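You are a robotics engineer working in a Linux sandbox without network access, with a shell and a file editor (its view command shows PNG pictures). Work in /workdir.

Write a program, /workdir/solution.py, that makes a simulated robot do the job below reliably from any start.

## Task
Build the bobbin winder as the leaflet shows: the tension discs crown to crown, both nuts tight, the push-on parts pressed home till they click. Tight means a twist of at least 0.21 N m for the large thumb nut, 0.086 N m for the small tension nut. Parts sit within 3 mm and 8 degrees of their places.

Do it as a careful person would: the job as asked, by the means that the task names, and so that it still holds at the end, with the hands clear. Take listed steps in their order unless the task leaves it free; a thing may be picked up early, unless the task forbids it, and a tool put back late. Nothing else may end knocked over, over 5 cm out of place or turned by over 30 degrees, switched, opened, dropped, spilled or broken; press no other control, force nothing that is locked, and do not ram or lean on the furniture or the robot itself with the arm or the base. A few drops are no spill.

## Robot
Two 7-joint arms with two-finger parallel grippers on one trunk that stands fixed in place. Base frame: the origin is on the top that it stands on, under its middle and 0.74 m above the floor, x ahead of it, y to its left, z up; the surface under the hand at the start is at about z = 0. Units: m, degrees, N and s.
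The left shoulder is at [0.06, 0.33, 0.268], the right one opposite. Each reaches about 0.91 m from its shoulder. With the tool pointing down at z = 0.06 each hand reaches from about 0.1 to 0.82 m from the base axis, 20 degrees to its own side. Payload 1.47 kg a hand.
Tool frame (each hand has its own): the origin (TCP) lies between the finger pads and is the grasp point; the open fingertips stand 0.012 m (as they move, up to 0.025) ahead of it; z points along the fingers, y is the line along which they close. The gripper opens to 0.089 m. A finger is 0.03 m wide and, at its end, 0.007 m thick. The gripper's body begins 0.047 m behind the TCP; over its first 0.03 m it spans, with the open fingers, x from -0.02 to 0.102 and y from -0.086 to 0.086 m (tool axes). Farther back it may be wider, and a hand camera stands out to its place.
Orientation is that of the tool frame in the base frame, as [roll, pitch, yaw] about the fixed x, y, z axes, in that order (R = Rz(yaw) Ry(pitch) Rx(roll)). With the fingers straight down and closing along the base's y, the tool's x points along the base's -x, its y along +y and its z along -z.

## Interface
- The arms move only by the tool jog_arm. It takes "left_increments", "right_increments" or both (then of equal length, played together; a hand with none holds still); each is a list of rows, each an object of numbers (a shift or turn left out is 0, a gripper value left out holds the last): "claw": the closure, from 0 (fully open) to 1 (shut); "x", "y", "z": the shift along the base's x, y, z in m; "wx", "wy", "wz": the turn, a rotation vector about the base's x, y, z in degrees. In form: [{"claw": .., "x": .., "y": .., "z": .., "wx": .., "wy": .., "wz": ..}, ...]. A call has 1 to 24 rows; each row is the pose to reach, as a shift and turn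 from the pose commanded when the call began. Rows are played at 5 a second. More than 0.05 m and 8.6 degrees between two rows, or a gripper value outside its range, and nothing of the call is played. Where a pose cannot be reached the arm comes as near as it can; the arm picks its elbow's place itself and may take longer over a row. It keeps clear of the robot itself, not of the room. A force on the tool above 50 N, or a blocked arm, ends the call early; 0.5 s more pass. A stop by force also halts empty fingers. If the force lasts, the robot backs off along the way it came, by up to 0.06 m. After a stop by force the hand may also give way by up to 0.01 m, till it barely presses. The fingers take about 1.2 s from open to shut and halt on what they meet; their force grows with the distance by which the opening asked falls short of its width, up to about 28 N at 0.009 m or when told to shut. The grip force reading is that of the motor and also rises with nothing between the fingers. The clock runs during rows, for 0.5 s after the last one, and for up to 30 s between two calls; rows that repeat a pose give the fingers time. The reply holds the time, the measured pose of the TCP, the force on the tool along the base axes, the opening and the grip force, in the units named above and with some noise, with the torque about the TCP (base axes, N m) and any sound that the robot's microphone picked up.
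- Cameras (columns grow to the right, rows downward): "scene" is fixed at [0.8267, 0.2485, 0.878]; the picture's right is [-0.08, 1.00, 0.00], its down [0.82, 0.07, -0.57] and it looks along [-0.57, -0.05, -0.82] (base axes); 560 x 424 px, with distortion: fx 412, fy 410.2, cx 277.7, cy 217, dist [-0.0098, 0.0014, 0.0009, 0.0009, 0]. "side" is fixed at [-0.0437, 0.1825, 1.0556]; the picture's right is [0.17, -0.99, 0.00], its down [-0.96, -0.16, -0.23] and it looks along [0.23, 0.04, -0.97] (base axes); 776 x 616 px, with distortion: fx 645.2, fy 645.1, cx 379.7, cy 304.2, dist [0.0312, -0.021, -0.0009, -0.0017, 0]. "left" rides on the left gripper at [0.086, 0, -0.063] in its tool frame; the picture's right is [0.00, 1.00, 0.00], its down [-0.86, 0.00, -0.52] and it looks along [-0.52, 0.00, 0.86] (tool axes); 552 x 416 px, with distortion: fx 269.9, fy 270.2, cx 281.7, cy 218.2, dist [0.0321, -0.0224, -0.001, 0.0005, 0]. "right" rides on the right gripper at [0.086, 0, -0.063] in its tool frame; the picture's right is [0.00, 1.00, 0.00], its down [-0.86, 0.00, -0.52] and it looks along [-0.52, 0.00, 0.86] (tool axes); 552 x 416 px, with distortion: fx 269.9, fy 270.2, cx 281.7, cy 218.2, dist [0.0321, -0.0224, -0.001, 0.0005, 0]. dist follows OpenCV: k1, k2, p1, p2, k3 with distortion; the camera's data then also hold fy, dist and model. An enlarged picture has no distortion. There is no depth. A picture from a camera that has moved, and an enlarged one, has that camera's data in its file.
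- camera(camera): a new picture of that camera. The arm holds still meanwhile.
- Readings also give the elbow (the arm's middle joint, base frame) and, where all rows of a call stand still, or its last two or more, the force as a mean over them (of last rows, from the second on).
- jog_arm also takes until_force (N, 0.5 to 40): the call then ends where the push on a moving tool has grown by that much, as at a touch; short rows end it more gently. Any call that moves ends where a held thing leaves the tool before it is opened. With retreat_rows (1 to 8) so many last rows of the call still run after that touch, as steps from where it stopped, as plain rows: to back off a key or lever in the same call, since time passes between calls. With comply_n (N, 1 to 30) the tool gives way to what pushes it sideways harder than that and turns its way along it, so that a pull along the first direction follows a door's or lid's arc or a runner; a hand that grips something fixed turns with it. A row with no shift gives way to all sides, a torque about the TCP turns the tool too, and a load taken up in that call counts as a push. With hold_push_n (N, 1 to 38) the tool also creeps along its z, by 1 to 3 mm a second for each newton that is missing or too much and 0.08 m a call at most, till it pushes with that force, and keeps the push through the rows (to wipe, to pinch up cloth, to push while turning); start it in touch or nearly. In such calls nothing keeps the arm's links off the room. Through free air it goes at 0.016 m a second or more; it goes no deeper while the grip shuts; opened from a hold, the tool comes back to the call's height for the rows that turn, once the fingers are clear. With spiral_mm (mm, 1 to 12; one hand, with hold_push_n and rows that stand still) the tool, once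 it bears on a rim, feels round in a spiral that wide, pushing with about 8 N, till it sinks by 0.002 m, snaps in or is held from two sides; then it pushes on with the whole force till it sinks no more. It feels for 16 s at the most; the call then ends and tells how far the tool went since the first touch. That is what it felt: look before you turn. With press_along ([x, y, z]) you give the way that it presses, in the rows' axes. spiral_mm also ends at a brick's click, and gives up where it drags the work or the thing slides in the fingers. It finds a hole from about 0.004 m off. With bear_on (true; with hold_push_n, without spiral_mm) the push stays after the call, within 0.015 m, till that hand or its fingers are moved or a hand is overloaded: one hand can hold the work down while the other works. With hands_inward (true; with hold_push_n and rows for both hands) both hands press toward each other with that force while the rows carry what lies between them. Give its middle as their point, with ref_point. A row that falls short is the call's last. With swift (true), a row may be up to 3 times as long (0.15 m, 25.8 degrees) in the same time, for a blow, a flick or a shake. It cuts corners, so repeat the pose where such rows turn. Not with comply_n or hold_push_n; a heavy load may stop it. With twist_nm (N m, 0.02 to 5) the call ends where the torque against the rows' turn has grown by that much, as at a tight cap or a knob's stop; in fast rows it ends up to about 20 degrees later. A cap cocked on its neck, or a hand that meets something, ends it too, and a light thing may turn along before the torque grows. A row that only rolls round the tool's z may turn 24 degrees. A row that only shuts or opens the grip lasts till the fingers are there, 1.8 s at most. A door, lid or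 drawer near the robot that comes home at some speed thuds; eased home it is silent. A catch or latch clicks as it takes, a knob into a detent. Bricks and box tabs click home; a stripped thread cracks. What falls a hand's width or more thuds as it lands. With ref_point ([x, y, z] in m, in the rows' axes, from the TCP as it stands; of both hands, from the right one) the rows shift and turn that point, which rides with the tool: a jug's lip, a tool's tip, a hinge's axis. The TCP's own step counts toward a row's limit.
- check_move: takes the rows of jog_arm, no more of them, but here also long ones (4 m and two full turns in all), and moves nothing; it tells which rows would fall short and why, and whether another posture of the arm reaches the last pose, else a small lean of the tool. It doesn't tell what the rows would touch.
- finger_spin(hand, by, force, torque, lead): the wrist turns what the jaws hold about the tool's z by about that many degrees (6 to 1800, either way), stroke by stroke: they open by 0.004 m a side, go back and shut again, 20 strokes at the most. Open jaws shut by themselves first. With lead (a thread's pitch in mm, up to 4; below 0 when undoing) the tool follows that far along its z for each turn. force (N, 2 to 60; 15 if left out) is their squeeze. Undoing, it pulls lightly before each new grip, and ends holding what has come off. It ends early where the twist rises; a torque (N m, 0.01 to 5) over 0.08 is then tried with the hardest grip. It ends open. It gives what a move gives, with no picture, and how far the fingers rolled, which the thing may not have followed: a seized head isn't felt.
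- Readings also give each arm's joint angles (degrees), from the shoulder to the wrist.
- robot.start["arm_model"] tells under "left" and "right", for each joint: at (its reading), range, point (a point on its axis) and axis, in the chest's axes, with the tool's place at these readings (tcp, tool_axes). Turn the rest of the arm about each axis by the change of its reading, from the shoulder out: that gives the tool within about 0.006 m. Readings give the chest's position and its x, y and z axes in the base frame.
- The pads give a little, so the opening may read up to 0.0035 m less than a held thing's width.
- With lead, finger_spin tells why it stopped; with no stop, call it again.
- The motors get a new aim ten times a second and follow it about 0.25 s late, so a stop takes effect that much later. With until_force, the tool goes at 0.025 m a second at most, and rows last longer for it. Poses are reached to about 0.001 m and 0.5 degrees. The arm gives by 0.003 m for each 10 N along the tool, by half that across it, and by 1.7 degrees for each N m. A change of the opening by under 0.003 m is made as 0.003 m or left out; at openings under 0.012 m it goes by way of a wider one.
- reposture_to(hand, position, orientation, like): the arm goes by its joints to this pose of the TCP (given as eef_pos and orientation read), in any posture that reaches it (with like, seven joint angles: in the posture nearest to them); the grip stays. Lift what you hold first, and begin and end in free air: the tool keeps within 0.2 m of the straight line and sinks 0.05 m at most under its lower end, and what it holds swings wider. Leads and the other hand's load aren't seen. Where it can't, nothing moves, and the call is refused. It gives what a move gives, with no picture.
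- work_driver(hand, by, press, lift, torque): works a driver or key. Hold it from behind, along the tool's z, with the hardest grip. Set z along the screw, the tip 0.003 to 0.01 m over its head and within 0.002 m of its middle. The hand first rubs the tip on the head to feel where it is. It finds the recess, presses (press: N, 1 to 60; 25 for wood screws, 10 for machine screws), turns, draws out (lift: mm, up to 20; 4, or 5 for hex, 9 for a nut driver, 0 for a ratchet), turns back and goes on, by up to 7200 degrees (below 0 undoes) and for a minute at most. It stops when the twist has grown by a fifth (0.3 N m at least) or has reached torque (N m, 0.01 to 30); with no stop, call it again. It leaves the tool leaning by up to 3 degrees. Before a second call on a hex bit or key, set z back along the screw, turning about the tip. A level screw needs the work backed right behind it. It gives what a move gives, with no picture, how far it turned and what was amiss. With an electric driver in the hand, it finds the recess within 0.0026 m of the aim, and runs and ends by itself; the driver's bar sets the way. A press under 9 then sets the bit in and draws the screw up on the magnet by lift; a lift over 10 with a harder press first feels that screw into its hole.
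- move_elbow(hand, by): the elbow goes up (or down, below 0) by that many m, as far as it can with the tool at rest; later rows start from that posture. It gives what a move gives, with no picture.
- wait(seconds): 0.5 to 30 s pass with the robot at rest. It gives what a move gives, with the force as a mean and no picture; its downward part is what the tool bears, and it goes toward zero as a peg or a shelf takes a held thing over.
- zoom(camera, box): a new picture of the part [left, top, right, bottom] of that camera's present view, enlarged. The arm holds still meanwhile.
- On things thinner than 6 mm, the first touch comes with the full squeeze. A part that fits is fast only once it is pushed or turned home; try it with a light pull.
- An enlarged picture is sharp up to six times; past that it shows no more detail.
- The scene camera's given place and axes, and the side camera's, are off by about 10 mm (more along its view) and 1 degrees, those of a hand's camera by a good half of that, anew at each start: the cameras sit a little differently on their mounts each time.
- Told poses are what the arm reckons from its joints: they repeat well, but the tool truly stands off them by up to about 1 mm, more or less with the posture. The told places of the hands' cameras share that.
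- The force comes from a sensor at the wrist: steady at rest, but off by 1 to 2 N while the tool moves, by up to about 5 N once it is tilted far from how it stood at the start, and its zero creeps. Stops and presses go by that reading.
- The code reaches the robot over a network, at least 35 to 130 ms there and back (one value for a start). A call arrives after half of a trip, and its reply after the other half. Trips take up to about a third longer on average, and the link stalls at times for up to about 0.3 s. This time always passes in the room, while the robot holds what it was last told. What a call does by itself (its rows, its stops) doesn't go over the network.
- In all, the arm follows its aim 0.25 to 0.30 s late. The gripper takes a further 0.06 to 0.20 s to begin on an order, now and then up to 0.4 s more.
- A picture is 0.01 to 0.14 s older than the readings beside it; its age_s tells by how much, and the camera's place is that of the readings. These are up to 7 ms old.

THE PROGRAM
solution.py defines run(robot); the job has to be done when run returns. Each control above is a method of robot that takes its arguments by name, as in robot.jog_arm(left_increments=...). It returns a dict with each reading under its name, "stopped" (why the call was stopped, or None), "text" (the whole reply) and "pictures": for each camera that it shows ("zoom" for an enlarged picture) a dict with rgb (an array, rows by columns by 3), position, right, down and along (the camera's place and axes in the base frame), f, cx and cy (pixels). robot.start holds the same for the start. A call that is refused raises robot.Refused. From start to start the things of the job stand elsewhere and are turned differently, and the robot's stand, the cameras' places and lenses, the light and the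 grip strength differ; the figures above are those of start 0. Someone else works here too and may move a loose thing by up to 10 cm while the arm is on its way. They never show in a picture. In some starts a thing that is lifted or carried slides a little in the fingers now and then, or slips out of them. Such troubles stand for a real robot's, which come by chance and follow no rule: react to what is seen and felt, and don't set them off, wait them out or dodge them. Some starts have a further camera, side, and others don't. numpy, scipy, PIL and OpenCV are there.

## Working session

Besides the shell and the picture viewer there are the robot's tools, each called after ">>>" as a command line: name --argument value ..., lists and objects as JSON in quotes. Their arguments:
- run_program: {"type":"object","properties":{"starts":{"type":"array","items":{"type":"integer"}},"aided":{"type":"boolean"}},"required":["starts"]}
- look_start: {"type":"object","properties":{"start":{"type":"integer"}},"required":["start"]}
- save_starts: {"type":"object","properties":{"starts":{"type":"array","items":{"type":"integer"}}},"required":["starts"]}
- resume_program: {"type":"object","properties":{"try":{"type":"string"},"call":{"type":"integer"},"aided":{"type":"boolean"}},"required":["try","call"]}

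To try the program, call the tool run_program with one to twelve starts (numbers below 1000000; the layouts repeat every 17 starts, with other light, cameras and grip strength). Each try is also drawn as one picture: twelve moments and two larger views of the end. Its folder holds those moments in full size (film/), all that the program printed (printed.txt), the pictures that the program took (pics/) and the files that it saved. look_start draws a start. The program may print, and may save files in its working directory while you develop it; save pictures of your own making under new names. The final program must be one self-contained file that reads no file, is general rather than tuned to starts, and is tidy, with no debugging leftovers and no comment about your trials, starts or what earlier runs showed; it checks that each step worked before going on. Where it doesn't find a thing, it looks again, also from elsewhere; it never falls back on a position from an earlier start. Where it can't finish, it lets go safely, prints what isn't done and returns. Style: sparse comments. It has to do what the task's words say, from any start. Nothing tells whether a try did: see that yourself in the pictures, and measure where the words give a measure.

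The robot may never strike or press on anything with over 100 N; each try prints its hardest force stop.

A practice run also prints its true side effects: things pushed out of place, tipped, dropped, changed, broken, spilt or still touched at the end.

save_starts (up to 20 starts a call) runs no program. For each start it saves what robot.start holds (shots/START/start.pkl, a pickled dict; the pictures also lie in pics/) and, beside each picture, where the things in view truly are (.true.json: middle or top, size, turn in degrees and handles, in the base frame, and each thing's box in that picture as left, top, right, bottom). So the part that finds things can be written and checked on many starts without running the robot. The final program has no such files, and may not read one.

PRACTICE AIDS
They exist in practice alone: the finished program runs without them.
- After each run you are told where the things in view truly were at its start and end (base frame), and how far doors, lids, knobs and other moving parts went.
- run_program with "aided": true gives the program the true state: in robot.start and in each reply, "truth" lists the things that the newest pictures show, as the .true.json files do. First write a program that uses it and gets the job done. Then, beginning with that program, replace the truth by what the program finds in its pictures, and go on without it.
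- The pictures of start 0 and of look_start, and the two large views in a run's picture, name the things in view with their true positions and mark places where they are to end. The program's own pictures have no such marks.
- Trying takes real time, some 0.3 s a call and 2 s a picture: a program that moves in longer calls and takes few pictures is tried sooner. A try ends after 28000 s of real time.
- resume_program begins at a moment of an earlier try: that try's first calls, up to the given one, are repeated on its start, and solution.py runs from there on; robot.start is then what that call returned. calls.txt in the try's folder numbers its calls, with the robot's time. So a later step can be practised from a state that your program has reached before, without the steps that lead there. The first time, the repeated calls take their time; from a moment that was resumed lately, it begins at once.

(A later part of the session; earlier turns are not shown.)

```bash
cd /workdir && cat src/20_arm.py src/30_kit.py
```

```text
# ---------------------------------------------------------------- moving

Block = namedtuple('Block', 'pose half rounding')
Option = namedtuple('Option', 'cost hand index pose hover joints low_joints')
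FULL_OPENING = 89
NOTHING = np.zeros((0, 4))

# Spheres round the links of the right arm as it stands straight up: link, x, y, z from its foot, radius.
ARM_SPHERES = np.array([
    [0, 0, 0, 60, 50], [0, 0, 0, 120, 48], [1, 0, 0, 180, 48], [1, 0, 0, 225, 48], [1, 0, -4, 268, 52],
    [2, 0, 66, 268, 50], [2, 0, 66, 320, 46], [2, 0, 66, 375, 48], [2, 0, 0, 380, 50], [2, 0, 0, 445, 46],
    [3, 5, 0, 500, 46], [3, 52, 5, 561, 48], [4, 52, -70, 561, 44], [4, 20, -75, 605, 40],
    [4, -20, -70, 655, 44], [4, -25, 0, 660, 46], [4, -25, 0, 715, 42], [5, -25, 0, 760, 42],
    [5, -25, -35, 800, 38], [5, -25, -65, 850, 34], [5, -25, -62, 904, 42], [6, -25, 0, 904, 42],
    [6, -65, 0, 905, 42], [6, -101, 0, 890, 44], [6, -101, 0, 950, 42]], float)
ARM_LINK = ARM_SPHERES[:, 0].astype(int)


def cylinder(foot, radius, height):
    return Block(foot @ frame(height / 2 * Z), (0, 0, height / 2), radius)


def box(base, low, high):
    low, high = np.array(low, float), np.array(high, float)
    return Block(base @ frame((low + high) / 2), (high - low) / 2, 0)


MAST = [cylinder(frame(), 50, 45), cylinder(frame(), 38, 92), box(frame(), (-120, -25, 88), (72, 25, 108)),
        cylinder(frame((0, 0, 100), -16.7 * Y), 21, 800), box(frame(), (-330, -110, 820), (-100, 110, 1000))]


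def distances(blocks, spheres):
    """The gap from each sphere (x, y, z, radius) to the nearest of the blocks."""
    gaps = np.full(spheres.shape[:-1], 1e3)
    for pose, half, rounding in blocks if gaps.size else ():
        local = abs((spheres[..., :3] - place_of(pose)) @ pose[:3, :3]) - half
        x, y, z = np.moveaxis(local, -1, 0)
        across = np.hypot(np.maximum(x, 0), np.maximum(y, 0)) + np.minimum(np.maximum(x, y), 0) - rounding
        outside = np.hypot(np.maximum(across, 0), np.maximum(z, 0))
        gaps = np.minimum(gaps, outside + np.minimum(np.maximum(across, z), 0))
    return gaps - spheres[..., 3]


def carried(poses, spheres):
    centres = np.einsum('nij,kj->nki', poses[:, :3, :3], spheres[:, :3]) + place_of(poses)[:, None]
    return np.concatenate([centres, np.broadcast_to(spheres[:, 3:], (*centres.shape[:2], 1))], -1)


def sphere_gap(a, b):
    gaps = norm(a[:, :, None, :3] - b[:, None, :, :3]) - a[:, :, None, 3] - b[:, None, :, 3]
    return gaps.min((1, 2))


def finger_spheres(width):
    tip, y = tip_reach(width), width / 2
    half = [(x, y + 3.5, tip - back, 3.5) for x in (-11.5, -4, 4, 11.5) for back in (3.5, 12)]
    half += [(x, y + 6, tip - back, 6) for x in (-9.5, 0, 9.5) for back in (23, 35)]
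    half += [(x, y + out, tip - 0.5, 0.5) for x in (-14.5, 14.5) for out in (0.5, 6.5)]
    return np.vstack([half, np.array(half) * [1, -1, 1, 1]])


def palm_spheres(width):
    tip, y = tip_reach(width), width / 2
    half = [(0, y + 10, tip - 43, 12), (0, y + 25, tip - 53, 12), (0, y + 38, tip - 65, 13), (0, 31, -59, 24),
            (14, 43, -46, 10), (-14, 43, -46, 10), (14, 16, -46, 10), (-14, 16, -46, 10), (0, 24, -90, 32),
            (0, 16, -122, 40)]
    middle = [(0, 0, -59, 24), (0, 0, -160, 44), (-42, 0, -88, 22), (-42, 0, -106, 22), (92, 0, -72, 27),
              (70, 0, -96, 11), (52, 0, -110, 11)]
    return np.vstack([half, np.array(half) * [1, -1, 1, 1], middle])


def downward(yaw, tilt=0):
    """Fingers down with the camera toward yaw; a positive tilt lowers the camera."""
    return frame(turn=yaw * Z) @ frame(turn=tilt * Y) @ frame(turn=180 * X)


class Hand:
    """One arm: its kinematics, its latest readings and what is known of its camera."""

    def __init__(self, start, side):
        model = start['arm_model'][side]
        chest = 1000 * np.array(start['chest position'])
        self.side, self.limits = side, np.radians(model['range']) + [0.07, -0.07]
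        self.points, self.axes = 1000 * np.array(model['point']) + chest, unit(np.array(model['axis'], float))
        tool = frame(1000 * np.array(model['tcp']) + chest)
        tool[:3, :3] = Rotation.from_matrix(np.array(model['tool_axes']).T).as_matrix()
        upright = self.links(-np.radians([model['at']]))[0]
        self.tool = upright[7] @ tool
        self.points = np.array([apply(link, point) for link, point in zip(upright, self.points)])
        self.axes = np.array([link[:3, :3] @ axis for link, axis in zip(upright, self.axes)])
        self.foot, self.sense = self.points[0] * [1, 1, 0], np.sign(self.axes[0, 2])
        self.shape = np.c_[ARM_SPHERES[:, 1:4] * [1, self.sense, 1] + self.foot, ARM_SPHERES[:, 4]]
        self.mount, self.plate = np.eye(4), None
        self.empty()
        self.read(start)
        self.aim = self.pose

    def empty(self):
        self.held, self.held_width, self.grip, self.load = None, 0, None, NOTHING

    def read(self, reply):
        if self.side + '_eef_pos' in reply:
            self.pose = frame(1000 * np.array(reply[self.side + '_eef_pos']))
            self.pose[:3, :3] = Rotation.from_euler('xyz', reply[self.side + '_orientation'], True).as_matrix()
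            self.joints = np.radians(reply[self.side + '_joint angles'])
            self.width = 1000 * reply[self.side + '_width']
            self.force = np.array(reply[self.side + '_contact_force'])
            self.torque = np.array(reply[self.side + '_ft_torque'])

    def links(self, joints):
        links = np.tile(np.eye(4), (len(joints), 8, 1, 1))
        for j in range(7):
            cross, step = np.cross(np.eye(3), self.axes[j]), links[:, j + 1]
            angle = joints[:, j, None, None]
            step[:, :3, :3] += np.sin(angle) * cross + (1 - np.cos(angle)) * (cross @ cross)
            step[:, :3, 3] = self.points[j] - step[:, :3, :3] @ self.points[j]
            links[:, j + 1] = links[:, j] @ step
        return links

    def tools(self, joints):
        return self.links(joints)[:, 7] @ self.tool

    def spheres(self, joints):
        links = self.links(joints)[:, ARM_LINK]
        centres = np.einsum('nkij,kj->nki', links[..., :3, :3], self.shape[:, :3]) + place_of(links)
        return np.concatenate([centres, np.broadcast_to(self.shape[:, 3:], (*centres.shape[:2], 1))], -1)

    def solve(self, poses, joints, swivel=None, rounds=30):
        """Joint angles for the poses, from a first guess, and which of them got there."""
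        joints = np.array(joints, float)
        for count in range(rounds):
            links = self.links(joints)
            tools = links[:, 7] @ self.tool
            turn = Rotation.from_matrix(poses[:, :3, :3] @ tools[:, :3, :3].transpose(0, 2, 1)).as_rotvec()
            error = np.c_[place_of(poses - tools) / 300, turn]
            axes = np.einsum('njab,jb->nja', links[:, :7, :3, :3], self.axes)
            points = np.einsum('njab,jb->nja', links[:, :7, :3, :3], self.points) + place_of(links[:, :7])
            slopes = np.concatenate([np.cross(axes, place_of(tools)[:, None] - points) / 300, axes], 2)
            step = np.zeros_like(joints)
            if swivel is not None and count < rounds - 6:
                step[:, 2] = 0.7 * (swivel - joints[:, 2])
            rest = error - np.einsum('nj,njk->nk', step, slopes)
            step += (slopes @ np.linalg.solve(slopes.transpose(0, 2, 1) @ slopes + 1e-3 * np.eye(6), rest[..., None]))[..., 0]
            joints += step * np.minimum(1, 0.5 / (abs(step).max(1, keepdims=True) + 1e-9))
            joints[:, :6] = np.clip(joints[:, :6], *self.limits[:6].T)
            joints[:, 6] = (joints[:, 6] + np.pi) % (2 * np.pi) - np.pi
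        return joints, (norm(error) < 3e-3) & (abs(joints[:, 6]) < self.limits[6, 1])

    def postures(self, poses, swivel):
        wrist = place_of(poses) - 240 * axis_of(poses) - self.foot
        guess = np.tile([0, -0.2, 0, 1.9, 0, 1.4, 0], (len(poses), 1))
        guess[:, 0] = self.sense * np.arctan2(wrist[:, 1], wrist[:, 0]) - 0.8 * swivel
        guess[:, 2] = swivel
        tools = self.tools(guess)
        guess[:, 6] = np.sign(self.axes[6] @ axis_of(self.tool)) * np.arctan2(
            (poses[:, :3, 0] * tools[:, :3, 1]).sum(1), (poses[:, :3, 0] * tools[:, :3, 0]).sum(1))
        return self.solve(poses, guess, swivel)


class Rig:
    """The robot's controls, with moves planned round the things that are known."""

    def __init__(self, robot):
        self.robot, self.busy, self.clicks, self.still = robot, None, 0, False
        self.hands = [Hand(robot.start, side) for side in ('left', 'right')]
        self.things = {'bench': [box(frame(), (-2000, -2000, -200), (2000, 2000, 0))], 'mast': MAST,
                       'feet': [block for hand in self.hands for block in (
                           cylinder(frame(hand.foot), 64, 12), box(frame(hand.foot), (-110, -30, 0), (0, 30, 55)))]}
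        self.random = np.random.default_rng(0)

    def other(self, hand):
        return self.hands[hand is self.hands[0]]

    def call(self, control, **arguments):
        reply = getattr(self.robot, control)(**arguments)
        self.still = control in ('wait', 'zoom')
        self.clicks += 'click' in reply['text']
        for hand in self.hands:
            hand.read(reply)
        return reply

    def blocks(self, skip=()):
        return [block for name, blocks in self.things.items() if name not in skip for block in blocks]

    def hand_room(self, poses, width, load=NOTHING, near=(), held=()):
        """The room round a hand; its fingers may touch the things in near, and all of it those in held."""
        fine = carried(poses, np.vstack([finger_spheres(width), load]))
        return np.minimum(distances(self.blocks((*near, *held)), fine).min(1),
                          distances(self.blocks(held), carried(poses, palm_spheres(width))).min(1))

    def arm_room(self, hand, joints, width, other_joints=None):
        """The room between an arm and the things, and between it and the robot itself."""
        links, other = hand.spheres(joints), self.other(hand)
        palm = carried(hand.tools(joints), np.vstack([palm_spheres(width), finger_spheres(width)[::7], hand.load]))
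        outer = np.concatenate([links[:, ARM_LINK >= 5], palm], 1)
        moving = np.concatenate([links[:, ARM_LINK >= 2], palm], 1)
        rest = other.spheres(other.joints[None])[:, ARM_LINK < 2] if other_joints is None else self.body(other, other_joints)
        things = distances(self.blocks(('feet',)), links[:, ARM_LINK >= 2]).min(1) - 10
        return things, np.minimum(sphere_gap(outer, links[:, ARM_LINK <= 2]), sphere_gap(moving, rest))

    def body(self, hand, joints):
        joints = np.atleast_2d(joints)
        hand_shape = np.vstack([palm_spheres(FULL_OPENING), finger_spheres(FULL_OPENING)[::7]])
        return np.concatenate([hand.spheres(joints), carried(hand.tools(joints), hand_shape)], 1)

    def options(self, hand, poses, width, rise=0, costs=0, load=NOTHING, near=(), held=()):
        """The poses that a hand can take, coming straight down from rise above them; the best first."""
        poses = np.array(poses).reshape(-1, 4, 4)
        costs = np.broadcast_to(costs, len(poses))
        levels = np.linspace(0, rise, 1 + int(np.ceil(rise / 15)))
        room = np.min([self.hand_room(moved(poses, z * Z), width, load, near, held) for z in levels], 0)
        index, found = np.flatnonzero((room > 0.5) & (norm(place_of(poses) - hand.foot) < 900)), []
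        for swivel in (0, -0.7, 0.7) if len(index) else ():
            hovers = moved(poses[index], rise * Z)
            high, reached = hand.postures(hovers, swivel)
            low, reached_low = hand.solve(poses[index], high, rounds=8)
            gaps = np.min([*self.arm_room(hand, high, width), *self.arm_room(hand, low, width)], 0)
            strain = np.maximum(abs(low - hand.limits.mean(1)) - np.diff(hand.limits).T / 2 + 0.3, 0).sum(1)
            cost = (costs[index] + 4 * np.exp(-room[index] / 4) + 4 * np.exp(-np.maximum(gaps, -20) / 15) + 4 * strain
                    + 0.3 * abs(high - hand.joints).max(1) + 0.4 * abs(swivel)
                    + (norm(place_of(hovers) - hand.foot) / 620) ** 6)
            good = reached & reached_low & (gaps > -8) & (abs(high - low).max(1) < 1)
            found += [Option(cost[k], hand, index[k], poses[index[k]], hovers[k], high[k], low[k])
                      for k in np.flatnonzero(good)]
        return sorted(found, key=lambda option: option.cost)

    def sweep(self, a, b):
        travel = abs(b - a) @ [600, 600, 450, 450, 250, 250, 110]
        return np.linspace(a, b, int(travel / 18) + 2)

    def route(self, hand, goal):
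        """Postures that lead to the goal, as low as the things between allow."""
        def room(joints):
            things, robot = self.arm_room(hand, joints, hand.width, self.other(hand).joints)
            return np.c_[self.hand_room(hand.tools(joints), hand.width, hand.load), things, robot]

        def free(*stops):
            return all((room(self.sweep(a, b)) >= need).all() for a, b in zip(stops, stops[1:]))

        ends = np.array([hand.joints, goal])
        need = np.minimum(room(ends).min(0) - 1.5, [12, 10, 15])
        if free(*ends):
            return [goal]
        poses, lifted = hand.tools(ends), []
        for lift in (25, 55, 90, 140, 220):
            raised = poses.copy()
            raised[:, 2, 3] = np.maximum(poses[:, 2, 3], poses[:, 2, 3].min() + lift)
            stops, reached = hand.solve(raised, ends, rounds=12)
            stops = np.where(reached[:, None], stops, ends)
            if free(ends[0], stops[0]) and free(stops[1], goal):
                lifted.append(stops)
                if free(*stops):
                    return [*stops, goal]
        for count in range(80):
            first, last = lifted[count % len(lifted)] if lifted else ends
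            share = np.clip(self.random.normal(0.5, [0.2] * 6 + [0.6]), 0, 1)
            via = first + share * (last - first) + self.random.normal(0, 0.1 + count / 200, 7)
            via = np.clip(via, *hand.limits.T)
            if (room(via[None]) >= need).all() and free(first, via, last):
                return [first, via, last, goal]
        return None

    def travel(self, hand, goal, pose=None):
        """Takes the arm to a posture through free air; tells whether it got there."""
        stops = self.route(hand, goal)
        for joints in stops or ():
            if joints is not goal and min(abs(joints - hand.joints).max(), abs(joints - goal).max()) < 0.02:
                continue
            target = pose if joints is goal and pose is not None else hand.tools(joints[None])[0]
            try:
                reply = self.call('reposture_to', hand=hand.side, position=(place_of(target) / 1000).tolist(),
                                  orientation=Rotation.from_matrix(target[:3, :3]).as_euler('xyz', True).tolist(),
                                  like=np.degrees(joints).tolist())
            except self.robot.Refused:
                return False
            arrived = not reply['stopped'] and norm(place_of(hand.pose - target)) < 10
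            hand.aim = target if arrived else hand.pose
            self.check_hold(hand)
            if not arrived:
                return False
        return stops is not None

    def check_hold(self, hand):
        if hand.held and hand.width < 0.6 * hand.held_width:
            name = hand.held
            hand.empty()
            raise Dropped(f'the {name} slipped out of the fingers')

    def make_room(self, hand, postures):
        """Parks the other arm out of the way of these postures; tells whether they are clear."""
        other, busy = self.other(hand), self.body(hand, postures).reshape(1, -1, 4)

        def gap(joints):
            return sphere_gap(self.body(other, joints)[:, 5:], busy)[0]

        if gap(other.joints) < 50:
            poses = [moved(downward(yaw + turn), other.foot + apply(frame(turn=yaw * Z), (reach, 0, height)))
                     for yaw in np.sign(other.foot[1]) * np.arange(-60, 121, 15)
                     for reach, height in ((200, 330), (270, 420), (360, 380)) for turn in range(0, 360, 90)]
            options = [option for option in self.options(other, poses, other.width)[:150]
                       if gap(option.joints) > gap(other.joints) + 8]
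            options.sort(key=lambda option: option.cost + 9 * np.exp(-gap(option.joints) / 50))
            any(self.travel(other, option.joints) for option in options[:12:3])
        return gap(other.joints) > -5

    def reach(self, options, tries=6):
        """Goes to the hover of the first option that works out, and returns that option."""
        failed = []
        for option in options:
            hand = option.hand
            if any(hand is tried.hand and abs(option.joints - tried.joints).max() < 0.4 for tried in failed):
                continue
            postures = np.vstack([np.linspace(hand.joints, option.joints, 6), option.low_joints])
            if ((self.make_room(hand, postures) or self.make_room(hand, postures[-2:]))
                    and self.travel(hand, option.joints, option.hover) and self.can_jog(hand, option.pose)):
                self.busy = hand
                return option
            failed.append(option)
            if len(failed) == tries:
                break
        return None

    def rows(self, hand, target, width=None, step=40):
        shift, turn = place_of(target - hand.aim), turn_between(hand.aim, target)
        count = int(np.clip(np.ceil(max(norm(shift) / step, norm(turn) / 8)), 1, 22))
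        claw = {} if width is None else {'claw': float(np.clip(1 - width / FULL_OPENING, 0, 1))}
        return [dict(zip(('x', 'y', 'z', 'wx', 'wy', 'wz'), (np.r_[shift / 1000, turn] * k / count).tolist()), **claw)
                for k in range(1, count + 1)]

    def can_jog(self, hand, target):
        if norm(place_of(target - hand.pose)) < 3:
            return True
        reply = self.robot.check_move(**{hand.side + '_increments': self.rows(hand, target)})
        return 'fall short' not in reply['text']

    def jog(self, hand, target, width=None, step=40, dwell=0, **manner):
        rows = self.rows(hand, target, width, step)
        reply = self.call('jog_arm', **{hand.side + '_increments': (rows + rows[-1:] * dwell)[:24]}, **manner)
        if reply['stopped']:
            way = unit(place_of(target - hand.aim))
            target = moved(target, way * (way @ place_of(hand.pose - target)))
        astray = norm(place_of(hand.pose - target)) > 3 or norm(turn_between(hand.pose, target)) > 2
        hand.aim = hand.pose if astray or 'hold_push_n' in manner else target
        self.check_hold(hand)
        return reply

    def corrected(self, hand, target):
        """A target, shifted by what the arm now falls short of its aim."""
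        return moved(target, np.clip(place_of(hand.aim - hand.pose), -1.5, 1.5) * [1, 1, 0])

    def set_jaws(self, hand, width):
        self.jog(hand, hand.aim, width, dwell=1)

    def zoom(self, hand, point, span):
        """A picture, about span mm high, of a point as the hand's camera sees it now."""
        if not self.still:
            self.call('wait', seconds=0.5)
        picture = self.robot.start['pictures'][hand.side]
        size = np.array(np.shape(picture['rgb'])[1::-1])
        local = apply(inverse(hand.pose @ CAMERA @ hand.mount), point)
        depth = max(local[2], 20)
        half = size / 2 * np.clip(span * picture['f'] / depth / size[1], 1 / 6, 0.99)
        middle = np.clip(local[:2] / depth * picture['f'] + (picture['cx'], picture['cy']), half + 1, size - half - 1)
        reply = self.call('zoom', camera=hand.side, box=np.r_[middle - half, middle + half].round().astype(int).tolist())
        return View(reply['pictures']['zoom'], hand.mount, hand.pose, hand.width)

    def in_sight(self, eyes, point, skip=()):
        """The least gap between the lines of sight to a point and the things in the way."""
        rays = np.atleast_2d(np.array(eyes) - point)
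        line = np.atleast_2d(point)[:, None] + rays[:, None] * np.linspace(0.1, 0.8, 22)[:, None]
        line = np.concatenate([line, np.zeros((*line.shape[:2], 1))], -1)
        columns = [cylinder(frame(hand.foot), 52, 320) for hand in self.hands]
        return distances(self.blocks(('bench', 'plate', 'board', *skip)) + columns, line).min(1)


# ---------------------------------------------------------------- the kit

TOP = 12  # height of the plate and of the peg board
PLATE, BOARD = Slab(268.6, 122.6, TOP), Slab(157, 157, TOP)
PEG_PITCH, PEG_SHOULDER = 55, 20
LEAFLET_WIDTH, LEAFLET_HEIGHT, LEAFLET_SLOPE = 420, 310, 60
SITES = {'axle': (-70, 0), 'pin': (-0.6, 0), 'post': (52, -32), 'guide hole': (52, 35), 'spool hole': (105, 12)}
CRANK_RADIUS, CRANK_FOOT = 45, 9.2


def ring(bore, radius, height, inner, outer):
    return Solid([(bore, inner), (bore + inner, 0), (radius - outer, 0), (radius, outer), (radius, height - outer),
                  (radius - outer, height), (bore + inner, height), (bore, height - inner)])


def stud(collar, shoulder, radius, height, chamfer):
    return Solid([(0, 0), (collar, 0), (collar, shoulder - 0.5), (collar - 0.5, shoulder), (radius, shoulder),
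                  (radius, height - chamfer), (radius - chamfer, height), (0, height)])


def upside_down(solid):
    return Solid((solid.outline * [1, -1] + [0, solid.height])[::-1])


HOLE = Solid([(0, 0), (3.45, 0), (3.45, 0.02), (0, 0.02)])
SCREW = Solid([(0, 0), (4.5, 0), (4.5, 1), (3.7, 2), (0, 2)])
CRANK_PIN = Solid([(0, 0), (3, 0), (3, 16), (2, 17), (0, 17)])
FIXTURES = {'axle': stud(12, 6, 4, 44, 1.5), 'pin': stud(8, 4, 3, 17.5, 1), 'post': stud(7.5, 12, 3, 46, 1.3),
            'guide hole': HOLE, 'spool hole': HOLE}
SCREWS = [(u, v, 0) for u in (-124.2, 124.2) for v in (-51.1, 51.1)]
DISC = Solid([(3.33, 0), (13, 0), (13, 1.5), (10, 2.63), (7, 3.45), (3.33, 4)])

BUSH = ring(4.25, 8, 24.3, 1, 1)
SPINDLE = Solid([(0, 0), (12.1, 0), (12.5, 0.4), (12.5, 1.4), (12, 1.9), (9, 1.9), (9, 20.9), (8, 21.9), (2.9, 21.9),
                 (2.9, 34.9), (1.9, 35.9), (0, 35.9)])
BOBBIN = Solid([(3.1, 0), (10.2, 0), (10.2, 1.2), (4.8, 1.2), (4.8, 10.3), (10.2, 10.3), (10.2, 11.5), (3.5, 11.5),
                (3.1, 11.1)])
WHEEL = Solid([(8.26, 1), (9.26, 0), (53.5, 0), (55, 1.5), (55, 7.7), (53.5, 9.2), (16, 9.2), (16, 21.6), (15.4, 22.2),
               (8.76, 22.2), (8.26, 21.7)])
THUMB_NUT = Solid([(4.3, 0), (9, 0), (9, 3), (14, 3), (14, 14.5), (13.5, 15), (4.9, 15), (4.3, 14.4)])
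KNOB = Solid([(0, 0), (8.2, 0), (9, 0.8), (9, 17.5), (10.5, 23), (10.5, 30), (9.7, 32.4), (7.5, 34), (0, 34)])
GUIDE_POST = Solid([(0, 0), (2, 0), (3, 1), (3, 8), (7, 8), (7, 24), (4.2, 27), (4.2, 29), (7, 32), (7, 39.5),
                    (6.2, 41), (4.5, 42), (0, 42)])
SPOOL_PIN = Solid([(0, 0), (2, 0), (3, 1), (3, 8), (9, 8), (9, 15.2), (8.2, 16), (3.25, 16), (3.25, 85), (2.25, 86),
                   (0, 86)])
SPOOL = Solid([(3.7, 0), (13.5, 0), (13.5, 4.1), (10.5, 4.1), (12.5, 8), (12.5, 47.5), (10.5, 51.4), (13.5, 51.4),
               (13.5, 55.5), (3.7, 55.5)])
STOPPER = Solid([(3.2, 0), (14, 0), (14, 2.3), (13.5, 2.8), (8, 2.8), (8, 12.3), (7.3, 13), (4, 13), (3.2, 12.2)])

# The parts in the leaflet's order. The jaws take a part by this width at this height, their tips that much deeper.
# It goes onto its host; over the plate's top, its foot meets the host at entry and is home at seat.
Part = namedtuple('Part', 'solid tint width height depth host entry seat')
PARTS = {
    'bush': Part(BUSH, 'brass', 16, 17, 8, 'axle', 44, 6),
    'spindle': Part(SPINDLE, 'steel', 18, 14, 7, 'pin', 17.5, 4),
    'tyre': Part(ring(9.17, 14, 8, 1, 1.6), 'black', 28, 4, 3, 'spindle', 25.9, 6),
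    'bobbin': Part(BOBBIN, 'steel', 20.4, 6, 6, 'spindle', 39.9, 26),
    'wheel': Part(WHEEL, 'red', 32, 17, 5.5, 'bush', 30.3, 6),
    'washer': Part(ring(4.34, 12.5, 2.4, 0.6, 0.5), 'steel', 25, 1.2, 4, 'axle', 44, 30.3),
    'large nut': Part(THUMB_NUT, 'brass', 28, 9, 5, 'axle', 44, 32.7),
    'knob': Part(KNOB, 'wood', 21, 26, 8, 'crank pin', 32.2, 15.2),
    'lower disc': Part(DISC, 'steel', 26, 0.8, 4, 'post', 46, 12),
    'upper disc': Part(upside_down(DISC), 'steel', 26, 3.2, 4, 'post', 46, 16),
    'spring': Part(ring(4.8, 6.3, 14.2, 0.5, 0.5), 'black', 12.6, 9, 6, 'post', 46, 20),
    'small nut': Part(ring(3.3, 10.4, 12, 0.6, 0.5), 'black', 20.8, 7, 4.5, 'post', 46, 34),
    'guide post': Part(GUIDE_POST, 'white', 14, 35, 16, 'guide hole', 0, -8),
    'spool pin': Part(SPOOL_PIN, 'steel', 6.5, 48, 12, 'spool hole', 0, -8),
    'felt': Part(ring(3.9, 16, 4, 0.7, 0.5), 'red', 32, 2, 4, 'spool pin', 78, 8),
    'spool': Part(SPOOL, 'green', 27, 52, 12, 'spool pin', 78, 12),
    'stopper': Part(STOPPER, 'blue', 16, 9, 4.5, 'spool pin', 78, 67.5)}
REVERSIBLE = ('bush', 'tyre', 'bobbin', 'washer', 'spring', 'small nut', 'felt', 'spool')
PUSH_ON = {'tyre': 20.5, 'bobbin': 8.5, 'knob': 0, 'guide post': 0, 'spool pin': 0, 'stopper': 0}  # opening to press
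NUTS = {'large nut': (1.25, 0.21), 'small nut': (1.0, 0.086)}  # pitch and least twist in N m

# Ranges of log(red / green), log(blue / green) and log(green).
TINTS = {'brass': ((0, 0.9), (-4, -0.6), (0, 9)), 'wood': ((0.2, 0.6), (-0.85, -0.35), (3.6, 9)),
         'red': ((0.55, 4), (-0.6, 0.3), (0, 9)), 'green': ((-4, -0.2), (-0.5, 0.2), (0, 9)),
         'blue': ((-4, 0), (0.25, 4), (0, 9)), 'black': ((-0.3, 0.35), (-0.35, 0.25), (0, 3.9)),
         'steel': ((-0.2, 0.4), (-0.35, 0.2), (3.5, 9)), 'white': ((-0.2, 0.3), (-0.3, 0.2), (3.8, 9))}


def tint_share(colours, tint):
    light = np.log(colours.reshape(-1, 3) + 10)
    hues, (low, high) = np.c_[light[:, ::2] - light[:, 1:2], light[:, 1]], np.transpose(TINTS[tint])
    return ((hues > low) & (hues < high)).all(1).sum() / max(len(hues), 1)


def on_plate(plate, site, height=0):
    return plate @ frame((*SITES[site], height))


def plate_bodies(plate):
    return ([(PLATE, plate)] + [(solid, on_plate(plate, site)) for site, solid in FIXTURES.items()]
            + [(SCREW, plate @ frame(at)) for at in SCREWS])


def blocks_of(solid, pose):
    """Upright cylinders that fill a body."""
    levels = np.unique(solid.outline[:, 1])
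    radii = [np.flatnonzero(solid.mask[int((a + b) / 2 / solid.GRAIN) + 4]).max(initial=0) * solid.GRAIN + 0.3
             for a, b in zip(levels, levels[1:])]
    runs = []
    for low, high, radius in zip(levels, levels[1:], radii):
        if runs and abs(radius - runs[-1][2]) < 2.5:
            runs[-1] = (runs[-1][0], high, max(radius, runs[-1][2]))
        else:
            runs.append((low, high, radius))
    return [cylinder(pose @ frame(low * Z), radius, high - low) for low, high, radius in runs]


def bodies_of(name, pose):
    pin = [(CRANK_PIN, pose @ frame((CRANK_RADIUS, 0, CRANK_FOOT)))] if name == 'wheel' else []
    return [(PARTS[name].solid, pose), *pin]


def skin_of(solid):
    """Small spheres over the outside of a body."""
    return np.array([(r * np.cos(angle), r * np.sin(angle), z, 1) for r, z in solid.outline
                     for angle in np.linspace(0, 2 * np.pi, int(np.clip(r / 2, 6, 24)), False)])
```

```bash
cd /workdir && cat src/40_find.py src/45_parts.py
```

```text
# ---------------------------------------------------------------- finding things

YAWS = np.arange(0, 360, 15)


def shifted(pose, x):
    """A pose moved by x[:3] and turned about its own origin by x[3:], both in base axes."""
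    turned = frame(turn=x[3:6]) @ pose
    turned[:3, 3] = place_of(pose) + x[:3]
    return turned


class Bench(Rig):
    """Finds the plate, the leaflet, the peg board and the loose parts."""

    def __init__(self, robot):
        super().__init__(robot)
        self.plate = self.room = self.board = self.leaflet = None

    def ready_hands(self):
        return sorted((hand for hand in self.hands if hand.plate is not None), key=lambda hand: hand is not self.busy)

    def look(self, hands, point, distance, span, yaws=YAWS, yaw_costs=0, skip=()):
        """Brings a hand's camera to see a point from this distance; returns the hand and its picture."""
        poses, costs = [], []
        for tilt in (0, -18, 18):
            for yaw, cost in zip(yaws, np.broadcast_to(yaw_costs, len(yaws))):
                pose = downward(yaw, tilt)
                poses.append(moved(pose, point - apply(pose, CAMERA_AT + distance * unit(np.array([-0.47, 0, 1])))))
                costs.append(cost + abs(tilt) / 18)
        sight = self.in_sight([apply(pose, CAMERA_AT) for pose in poses], point, ('unseen', *skip))
        costs = costs + 6 * np.exp(-np.maximum(sight, 0) / (0.12 * span))
        options = [option._replace(cost=option.cost + (hand is not hands[0]))
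                   for hand in hands for option in self.options(hand, poses, FULL_OPENING, costs=costs)]
        option = self.reach(sorted(options, key=lambda option: option.cost))
        if option is None:
            return None, None
        if option.hand.width < FULL_OPENING - 5:
            self.set_jaws(option.hand, FULL_OPENING)
        return option.hand, self.zoom(option.hand, point, span)

    def set_plate(self, plate):
        self.plate = plate
        self.room = plate if place_of(plate) @ plate[:3, 1] > 0 else plate @ frame(turn=180 * Z)
        self.room = moved(self.room, -place_of(self.room) * Z)
        self.things['plate'] = [box(plate, -PLATE.half - TOP * Z, PLATE.half)]
        for site in ('axle', 'pin', 'post'):
            self.things[site] = blocks_of(FIXTURES[site], on_plate(plate, site))

    def set_leaflet(self, foot, half_width):
        """The leaflet leans back from its foot line, and the bench may end right behind it."""
        self.leaflet = (foot, half_width)
        slope = foot @ frame(turn=LEAFLET_SLOPE * X)
        depth = LEAFLET_HEIGHT * np.cos(np.radians(LEAFLET_SLOPE))
        self.things['leaflet'] = [box(slope, (-half_width, -4, -60), (half_width, LEAFLET_HEIGHT, 6)),
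                                  box(foot, (-half_width, 0.6 * depth, 0), (half_width, 1.3 * depth, 160))]
        own = np.vstack([self.start_shape, [(*hand.foot, 150) for hand in self.hands]])
        local = apply(inverse(self.room), own[:, :3])
        back = max(apply(inverse(self.room), place_of(foot))[1] + depth, (local[:, 1] + own[:, 3]).max())
        left, right = min(-580, local[:, 0].min() - 150), max(580, local[:, 0].max() + 300)
        self.things['walls'] = [box(self.room, low, high) for low, high in (
            ((-2000, back, 0), (2000, 2000, 2000)), ((-2000, -2000, 0), (left, 2000, 2000)),
            ((right, -2000, 0), (2000, 2000, 2000)))]

    def find_plate(self):
        self.start_shape = np.vstack([self.body(hand, hand.joints)[0] for hand in self.hands])
        for hand in self.hands:
            self.jog(hand, moved(hand.aim, max(0, 400 - hand.pose[2, 3]) * Z), FULL_OPENING)
        self.things['unseen'] = [box(frame(), (-900, -900, 0), (900, 900, 95))]
        for _ in range(2):
            pictures = [self.call('camera', camera=name)['pictures'][name] for name in self.robot.start['pictures']]
            guesses = [find_dark_slab(View(picture), PLATE, TOP) for picture in pictures]
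            for _, guess in sorted(guesses, key=lambda guess: -guess[0] + 9 * (norm(place_of(guess[1])) > 750))[:3]:
                self.set_plate(guess)
                self.set_leaflet(self.room @ frame((40, 130, 0)), 320)
                nearer = sorted(self.hands, key=lambda hand: norm(hand.foot - place_of(guess)))
                hand, view = self.look(nearer[:1], place_of(guess), 380, 330)
                if view is not None and self.confirm_plate(view):
                    return hand
        raise Trouble('the base plate was not found')

    def confirm_plate(self, view):
        rough = find_dark_slab(view, PLATE, TOP)[1]
        x = fit(lambda x: [(view, PLATE, shifted(rough, x))], np.zeros(6), [9, 9, 9, 1, 1, 3], [8, 6, 4, 3])
        ways = [shifted(rough, x) @ frame(turn=turn * Z) for turn in (0, 180)]
        scores = [np.mean([view.support(solid, on_plate(way, site), slack=1.2)[0] for site, solid in FIXTURES.items()])
                  for way in ways]
        if max(scores) < 0.25 or min(scores) > 0.8 * max(scores):
            return False
        way = ways[np.argmax(scores)]
        self.set_plate(frame((*place_of(way)[:2], TOP), heading(way[:3, 0]) * Z))
        self.set_leaflet(self.room @ frame((40, 140, 0)), 320)
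        return True

    def calibrate(self, hand):
        """Learns how the camera truly sits on the hand, and where the plate stands by this arm's reckoning."""
        views, x, plate = [], np.zeros(10), self.plate
        middle = apply(plate, (10, 0, 10))

        def bodies(x, first=0):
            listed = plate_bodies(shifted(plate, np.r_[x[6:9], 0, 0, x[9]]))[first:]
            for view in views:
                view.set_mount(frame(x[:3], x[3:6]))
            return [(view, solid, pose) for view in views for solid, pose in listed]

        sigma, seen = np.array([7, 7, 9, 0.8, 0.8, 0.8, 12, 12, 0.05, 3]), []
        for height, span in ((240, 240), (200, 200), (170, 170), (125, 110), (125, 100), (125, 100)):
            crowding = sum(3 * np.cos(np.radians(YAWS - yaw) / 2) ** 8 for yaw in seen)
            poses = [moved(downward(yaw), (*middle[:2], TOP + height)) for yaw in YAWS]
            option = self.reach(self.options(hand, poses, FULL_OPENING, costs=crowding))
            if option is not None:
                seen.append(YAWS[option.index])
                views.append(self.zoom(hand, middle, span))
                if len(views) <= 3:
                    x = fit(bodies, x, sigma, [14, 9, 6, 4, 2.5])
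        if len(views) < 3:
            return
        x = fit(lambda x: bodies(x, 1), x, sigma, [2.5, 1.5, 1, 0.7])
        plate, x[6:] = shifted(plate, np.r_[x[6:9], 0, 0, x[9]]), 0
        x[8] = self.feel_plate(hand, plate) - plate[2, 3]
        x[:3] += x[8] * CAMERA[:3, :3].T @ -Z
        x = fit(lambda x: bodies(x, 1), x, sigma, [1, 0.7, 0.5, 0.5])
        if np.median([view.support(solid, pose, slack=0.4)[0] for view, solid, pose in bodies(x, 1)
                      if view.shows(place_of(pose))]) > 0.3:
            hand.mount, hand.plate = frame(x[:3], x[3:6]), shifted(plate, np.r_[x[6:9], 0, 0, x[9]])

    def feel_plate(self, hand, plate):
        """The height of the plate's top, by a light touch of the shut fingertips."""
        self.set_jaws(hand, 10)
        reach = tip_reach(hand.width)
        poses = [moved(downward(yaw), apply(plate, (u, v, reach + 5))) for yaw in YAWS
                 for u, v in ((5, 38), (-25, -38), (-25, 38))]
        option = self.reach(self.options(hand, poses, hand.width, rise=85, near=('plate',), held=('unseen',)))
        level = plate[2, 3]
        if option is not None:
            self.jog(hand, option.pose)
            if self.jog(hand, moved(option.pose, -9 * Z), step=1, until_force=3)['stopped']:
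                level = np.clip(hand.pose[2, 3] - reach, level - 2, level + 2)
            self.jog(hand, option.hover, FULL_OPENING)
        return level

    def find_leaflet(self, hand):
        """Finds the line where the bench's colour gives way to the whiter paper."""
        toward = heading(-self.room[:3, 1])
        _, view = self.look([hand], apply(self.room, (40, 170, 0)), 450, 600, toward + np.array([0, -15, 15]))
        if view is None:
            return
        us, vs, count = np.arange(-400, 480, 2), np.arange(90, 360, 2), LEAFLET_WIDTH // 2
        found = []
        for yaw in np.arange(-14, 14.1, 1):
            base = self.room @ frame(turn=yaw * Z)
            image, shown = view.from_above(base, us, vs)
            white = np.where(shown, np.log((image[..., 2] + 8) / (image[..., 1] + 8)), np.nan)
            rise = np.nan_to_num(np.clip(white[6:] - white[:-6], -0.12, 0.12)).astype(np.float32)
            found.append((cv2.GaussianBlur(cv2.blur(rise, (count, 1)), (1, 7), 1.5), base))
        score, base = max(found, key=lambda entry: entry[0].max())
        row = score.max(1).argmax()
        likely = us[score[row] > 0.96 * score.max()]
        if score.max() > 0.03:
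            self.set_leaflet(base @ frame(((likely[0] + likely[-1]) / 2, vs[row + 3], 0)),
                             (LEAFLET_WIDTH + likely[-1] - likely[0]) / 2 + 5)

    def find_board(self, view):
        back = inverse(self.plate)
        contrast, rough = find_dark_slab(view, BOARD, TOP, lambda at: (abs(apply(back, at)) < PLATE.half + 8)[..., :2].all(-1))
        if contrast < 0.35:
            return
        x = fit(lambda x: [(view, BOARD, shifted(rough, x))], np.zeros(6), [6, 6, 0.3, 0.1, 0.1, 3], [6, 4, 2.5, 1.5])
        self.board = shifted(rough, x)
        self.things['board'] = [box(self.board, -BOARD.half - TOP * Z, BOARD.half)]
        self.things['pegs'] = [cylinder(self.board @ frame((u * PEG_PITCH, v * PEG_PITCH, 0)), 6.5, 11)
                               for u in (-1, 0, 1) for v in (-1, 0, 1)]

    def level_under(self, point):
        for slab, pose in ((PLATE, self.plate), (BOARD, self.board)):
            if pose is not None and (abs(apply(inverse(pose), point)) < slab.half)[:2].all():
                return TOP
        return 0

    def in_view(self, view, points):
        """Whether the picture shows these places on the bench, and some room round them."""
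        framed = view.shows(points[:, None] + 16 * np.array([X, -X, Y, -Y])).all(1) & (norm(points - view.eye) < 560)
        return framed & (self.in_sight(view.eye, points, ('unseen', 'pegs', *PARTS, *SITES)) > 2)

    def on_bench(self, points):
        solid = [block for name in ('leaflet', 'walls', 'mast', 'feet') for block in self.things[name]]
        return distances(solid, np.c_[points, np.full(len(points), 4)]) > 0

    def spots(self, view):
        """Places on the bench at which the picture shows something."""
        pixels = round_spots(view, 7 * view.scale_at(view.on_level(view.size / 2, 0)))
        spots = np.reshape([view.on_level(pixel, self.level_under(view.on_level(pixel, 8)) + 8) for pixel in pixels], (-1, 3))
        return spots[self.in_view(view, spots) & self.on_bench(spots)]


Guess = namedtuple('Guess', 'score share pose')
LYING = ('knob', 'guide post', 'spring')
SURE = 30


def best(guesses):
    return max(guesses.values(), key=lambda guess: guess.score)


def where(guesses):
    name = max(guesses, key=lambda name: guesses[name].score)
    return middle_of(name, guesses[name].pose)


def middle_of(name, pose):
    return apply(pose, PARTS[name].solid.middle)


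def swung(name, pose, x):
    """A part's pose, moved by x[:3] and turned about its middle by x[3:]."""
    middle = PARTS[name].solid.middle
    return shifted(pose @ frame(middle), x) @ frame(-middle)


class Store(Bench):
    """Keeps track of the loose parts."""

    def __init__(self, robot):
        super().__init__(robot)
        self.sightings, self.loose, self.built = [], {}, {}

    def stances(self, name, spot, any_stance):
        """Poses in which a part may rest near this spot, and how far it may be off them."""
        solid, level = PARTS[name].solid, self.level_under(spot)
        on_board = self.board is not None and level > 0 and norm(place_of(self.board) - spot) < 115
        poses = []
        for pose in solid.stances:
            if pose[2, 2] > 0.99 or (pose[2, 2] < -0.99 and any_stance and 'disc' not in name):
                poses.append(pose)
            elif abs(pose[2, 2]) < 0.99 and (any_stance or name in LYING):
                poses += [frame(turn=yaw * Z) @ pose for yaw in range(0, 360, 12 if solid.height > 30 else 20)]
        if on_board and name == 'spool pin':
            poses.append(frame(-12 * Z))
        if (on_board or any_stance) and solid.height < solid.radius < 20:
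            poses += [frame(3 * Z, yaw * Z) @ frame(turn=22 * Y) for yaw in range(0, 360, 60)]
        loose = on_board or any_stance
        return [moved(pose, (level + 4 * on_board) * Z) for pose in poses], [3, 3, 0.4 + 2.6 * loose] + [1 + 5 * loose] * 2 + [10]

    def appraise(self, view, name, pose, sigma):
        """Fits a part to the picture and tells how well it explains what is seen."""
        solid = PARTS[name].solid
        pose = view.slide(solid, pose, 4)[1]
        x = fit(lambda x: [(view, solid, swung(name, pose, x))], np.zeros(6), sigma, [2, 1.2, 0.7, 0.4])
        pose = swung(name, pose, x)
        share, length = view.support(solid, pose)
        if length < 40:
            return Guess(0, 0, pose)
        tint = min(1, tint_share(view.colours_in(solid, pose), PARTS[name].tint) / 0.25)
        return Guess((length * (share - 0.3) - ((x / sigma)[2:5] ** 2).sum()) * (0.2 + 0.8 * tint), share * tint, pose)

    def recognise(self, view, spot, names, any_stance=False):
        """What the thing at this spot may be, as a guess for each name."""
        pixel, tries = view.project(spot), []
        patch = cv2.getRectSubPix(view.smooth, (int(36 * view.scale_at(spot)),) * 2, tuple(pixel))[::3, ::3]
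        for name in names:
            solid = PARTS[name].solid
            if tint_share(patch, PARTS[name].tint) > 0.01:
                poses, sigma = self.stances(name, spot, any_stance)
                middles = [middle_of(name, pose) for pose in poses]
                reach = min(26, 6 + max(solid.radius, solid.height / 2))
                slid = [view.slide(solid, moved(pose, view.on_level(pixel, middle[2]) - middle), reach)
                        for pose, middle in zip(poses, middles)]
                tries += [(score, name, pose, sigma) for score, pose in sorted(slid, key=lambda s: -s[0])[:2]]
        tries.sort(key=lambda entry: -entry[0])
        guesses = {}
        for score, name, pose, sigma in tries[:8]:
            if score > max(8, 0.4 * tries[0][0]):
                guess = self.appraise(view, name, pose, sigma)
                if guess.share > 0.4 and guess.score > guesses.get(name, (12,))[0]:
                    guesses[name] = guess
        return guesses

    def unbuilt(self):
        return [name for name in PARTS if name not in self.built and all(hand.held != name for hand in self.hands)]

    def forget(self, point, radius):
        self.sightings = [guesses for guesses in self.sightings if norm(where(guesses) - point) > radius]

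    def note(self, guesses):
        """Adds a sighting, unless a better one of the same thing is at hand."""
        if guesses and all(best(old).score < best(guesses).score for old in self.sightings
                           if norm(where(old) - where(guesses)) < 14):
            self.forget(where(guesses), 14)
            self.sightings.append(guesses)
        self.sort_out()

    def sort_out(self):
        """Gives each name to one of the things seen, so that the scores add up to the most."""
        names = self.unbuilt()
        scores = np.array([[guesses.get(name, (0,))[0] for name in names] for guesses in self.sightings])
        scores = scores.reshape(len(self.sightings), len(names))
        self.loose = {names[k]: self.sightings[i][names[k]] for i, k in zip(*linear_sum_assignment(scores, True))
                      if scores[i, k] > 0}
        for name in PARTS:
            pose = self.plate @ self.built[name] if name in self.built else self.loose.get(name, (None,))[-1]
            self.things[name] = [] if pose is None else [block for body in bodies_of(name, pose) for block in blocks_of(*body)]

    def sure_of(self, name):
        return name in self.loose and self.loose[name].score > SURE

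    def explained(self, view, spot):
        """Whether a spot lies on something that is known."""
        ray = np.c_[np.linspace(view.on_level(view.project(spot), 0), view.on_level(view.project(spot), 90), 40), np.zeros(40)]
        known = [name for name in PARTS if name in self.built or self.sure_of(name)] + ['axle', 'pin', 'post']
        marks = np.vstack([apply(self.plate, [*SCREWS, (*SITES['guide hole'], 0), (*SITES['spool hole'], 0)]),
                           apply(self.plate, PLATE.half * [[1, 1, 0], [1, -1, 0], [-1, 1, 0], [-1, -1, 0]])])
        return (distances([block for name in known for block in self.things[name]], ray).min() < 3
                or norm(marks[:, None] - ray[:, :3]).min() < 7)

    def scan(self, point, any_stance):
        """Looks at the bench round a point and closer at all that is new there; returns the picture."""
        hand, view = self.look(self.ready_hands(), point, 340, 300)
        if view is None:
            return None
        if self.board is None:
            self.find_board(view)
        spots, closer = self.spots(view), None
        for guesses in list(self.sightings):
            seen = where(guesses)
            name = max(guesses, key=lambda name: guesses[name].score)
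            if self.in_view(view, seen[None])[0] and view.support(PARTS[name].solid, guesses[name].pose, slack=2)[0] < 0.3:
                self.forget(seen, 1)
        self.sort_out()
        for spot in spots:
            if not self.explained(view, spot):
                if closer is None or norm(closer.project(spot) - closer.size / 2) > 60:
                    closer = self.zoom(hand, spot, 80)
                self.note(self.recognise(closer, spot, self.unbuilt(), any_stance))
        return view

    def search(self, names, around, any_stance=False):
        """Looks over the bench, outward from a point, till these parts are found."""
        grid = np.mgrid[-480:481:20, -340:301:20, 8:9].reshape(3, -1).T
        unseen = apply(self.room, grid)
        unseen = unseen[self.on_bench(unseen)]
        for _ in range(16):
            if all(self.sure_of(name) for name in names) or not len(unseen):
                break
            worth = np.exp(-(norm(unseen - around) / 150) ** 1.5)
            apart = norm(unseen[:, None] - unseen)
            point = unseen[(np.exp(-(apart / 120) ** 2) @ worth).argmax()]
            view = self.scan(point, any_stance)
            seen = norm(unseen - point) < (70 if view is None else 30)
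            unseen = unseen[~(seen if view is None else seen | self.in_view(view, unseen))]

    def survey(self):
        hand = self.find_plate()
        self.find_leaflet(hand)
        for each in (hand, self.other(hand)):
            self.calibrate(each)
        if not self.ready_hands():
            raise Trouble('neither hand camera could be lined up with the base plate')
        self.set_plate(self.ready_hands()[0].plate)
        self.scan(apply(self.plate, (PLATE.half[0] + 100, 0, 0)), False)
        self.search(PARTS, place_of(self.plate))
        self.things['unseen'] = [box(frame(), (-900, -900, 0), (900, 900, 56))]

    def inspect(self, hand, name):
        """Measures a loose part from close by; tells whether it is still taken for that part."""
        solid, spot = PARTS[name].solid, middle_of(name, self.loose[name].pose)
        view = self.zoom(hand, spot, 22 + 2.2 * max(solid.radius, solid.height / 2))
        usual = self.loose[name].pose[2, 2] > 0.85 or name in LYING
        guesses = self.recognise(view, spot, self.unbuilt(), not usual)
        self.forget(spot, 14)
        self.note(guesses)
        if not (self.sure_of(name) and self.loose[name] is guesses.get(name)):
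            return False
        guesses[name] = guesses[name]._replace(pose=self.settled(view, name, guesses[name].pose))
        self.sort_out()
        return True

    def settled(self, view, name, pose):
        """The pose of a part, put down on its support if the picture agrees with that."""
        solid, middle = PARTS[name].solid, middle_of(name, pose)
        stance = min(solid.stances, key=lambda stance: abs(angle_between(axis_of(stance), Z) - angle_between(axis_of(pose), Z)))
        stance = frame(turn=heading(axis_of(pose)) * Z) @ (np.eye(4) if pose[2, 2] > 0.9 else stance)
        level, rest = self.level_under(middle), middle_of(name, stance)
        levels = (level, PEG_SHOULDER, TOP - 8) if level else (0,)
        z = rest[2] + min(levels, key=lambda level: abs(level + rest[2] - middle[2]))
        if angle_between(axis_of(stance), axis_of(pose)) < 7 and abs(z - middle[2]) < 3:
            rough = moved(stance, view.on_level(view.project(middle), z) - rest)
            x = fit(lambda x: [(view, solid, swung(name, rough, x))], np.zeros(6), [1, 1, 0.02, 0.02, 0.02, 4], [0.7, 0.4, 0.3])
            pose = swung(name, rough, x)
        return self.turned_to_pin(view, pose) if name == 'wheel' else pose

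    def turned_to_pin(self, view, pose):
        """The wheel's pose, turned about its axis to where the picture shows the crank pin."""
        def pin(angle):
            return bodies_of('wheel', pose @ frame(turn=angle * Z))[1]

        wheel = [(WHEEL, pose)]
        angle = max(np.arange(0, 360, 1.5), key=lambda angle: np.prod(view.support(*pin(angle), wheel, 0.7)))
        angle = fit(lambda x: [(view, *pin(x[0]))], [angle], [2], [1.2, 0.7], wheel)[0]
        return pose @ frame(turn=angle * Z)
```

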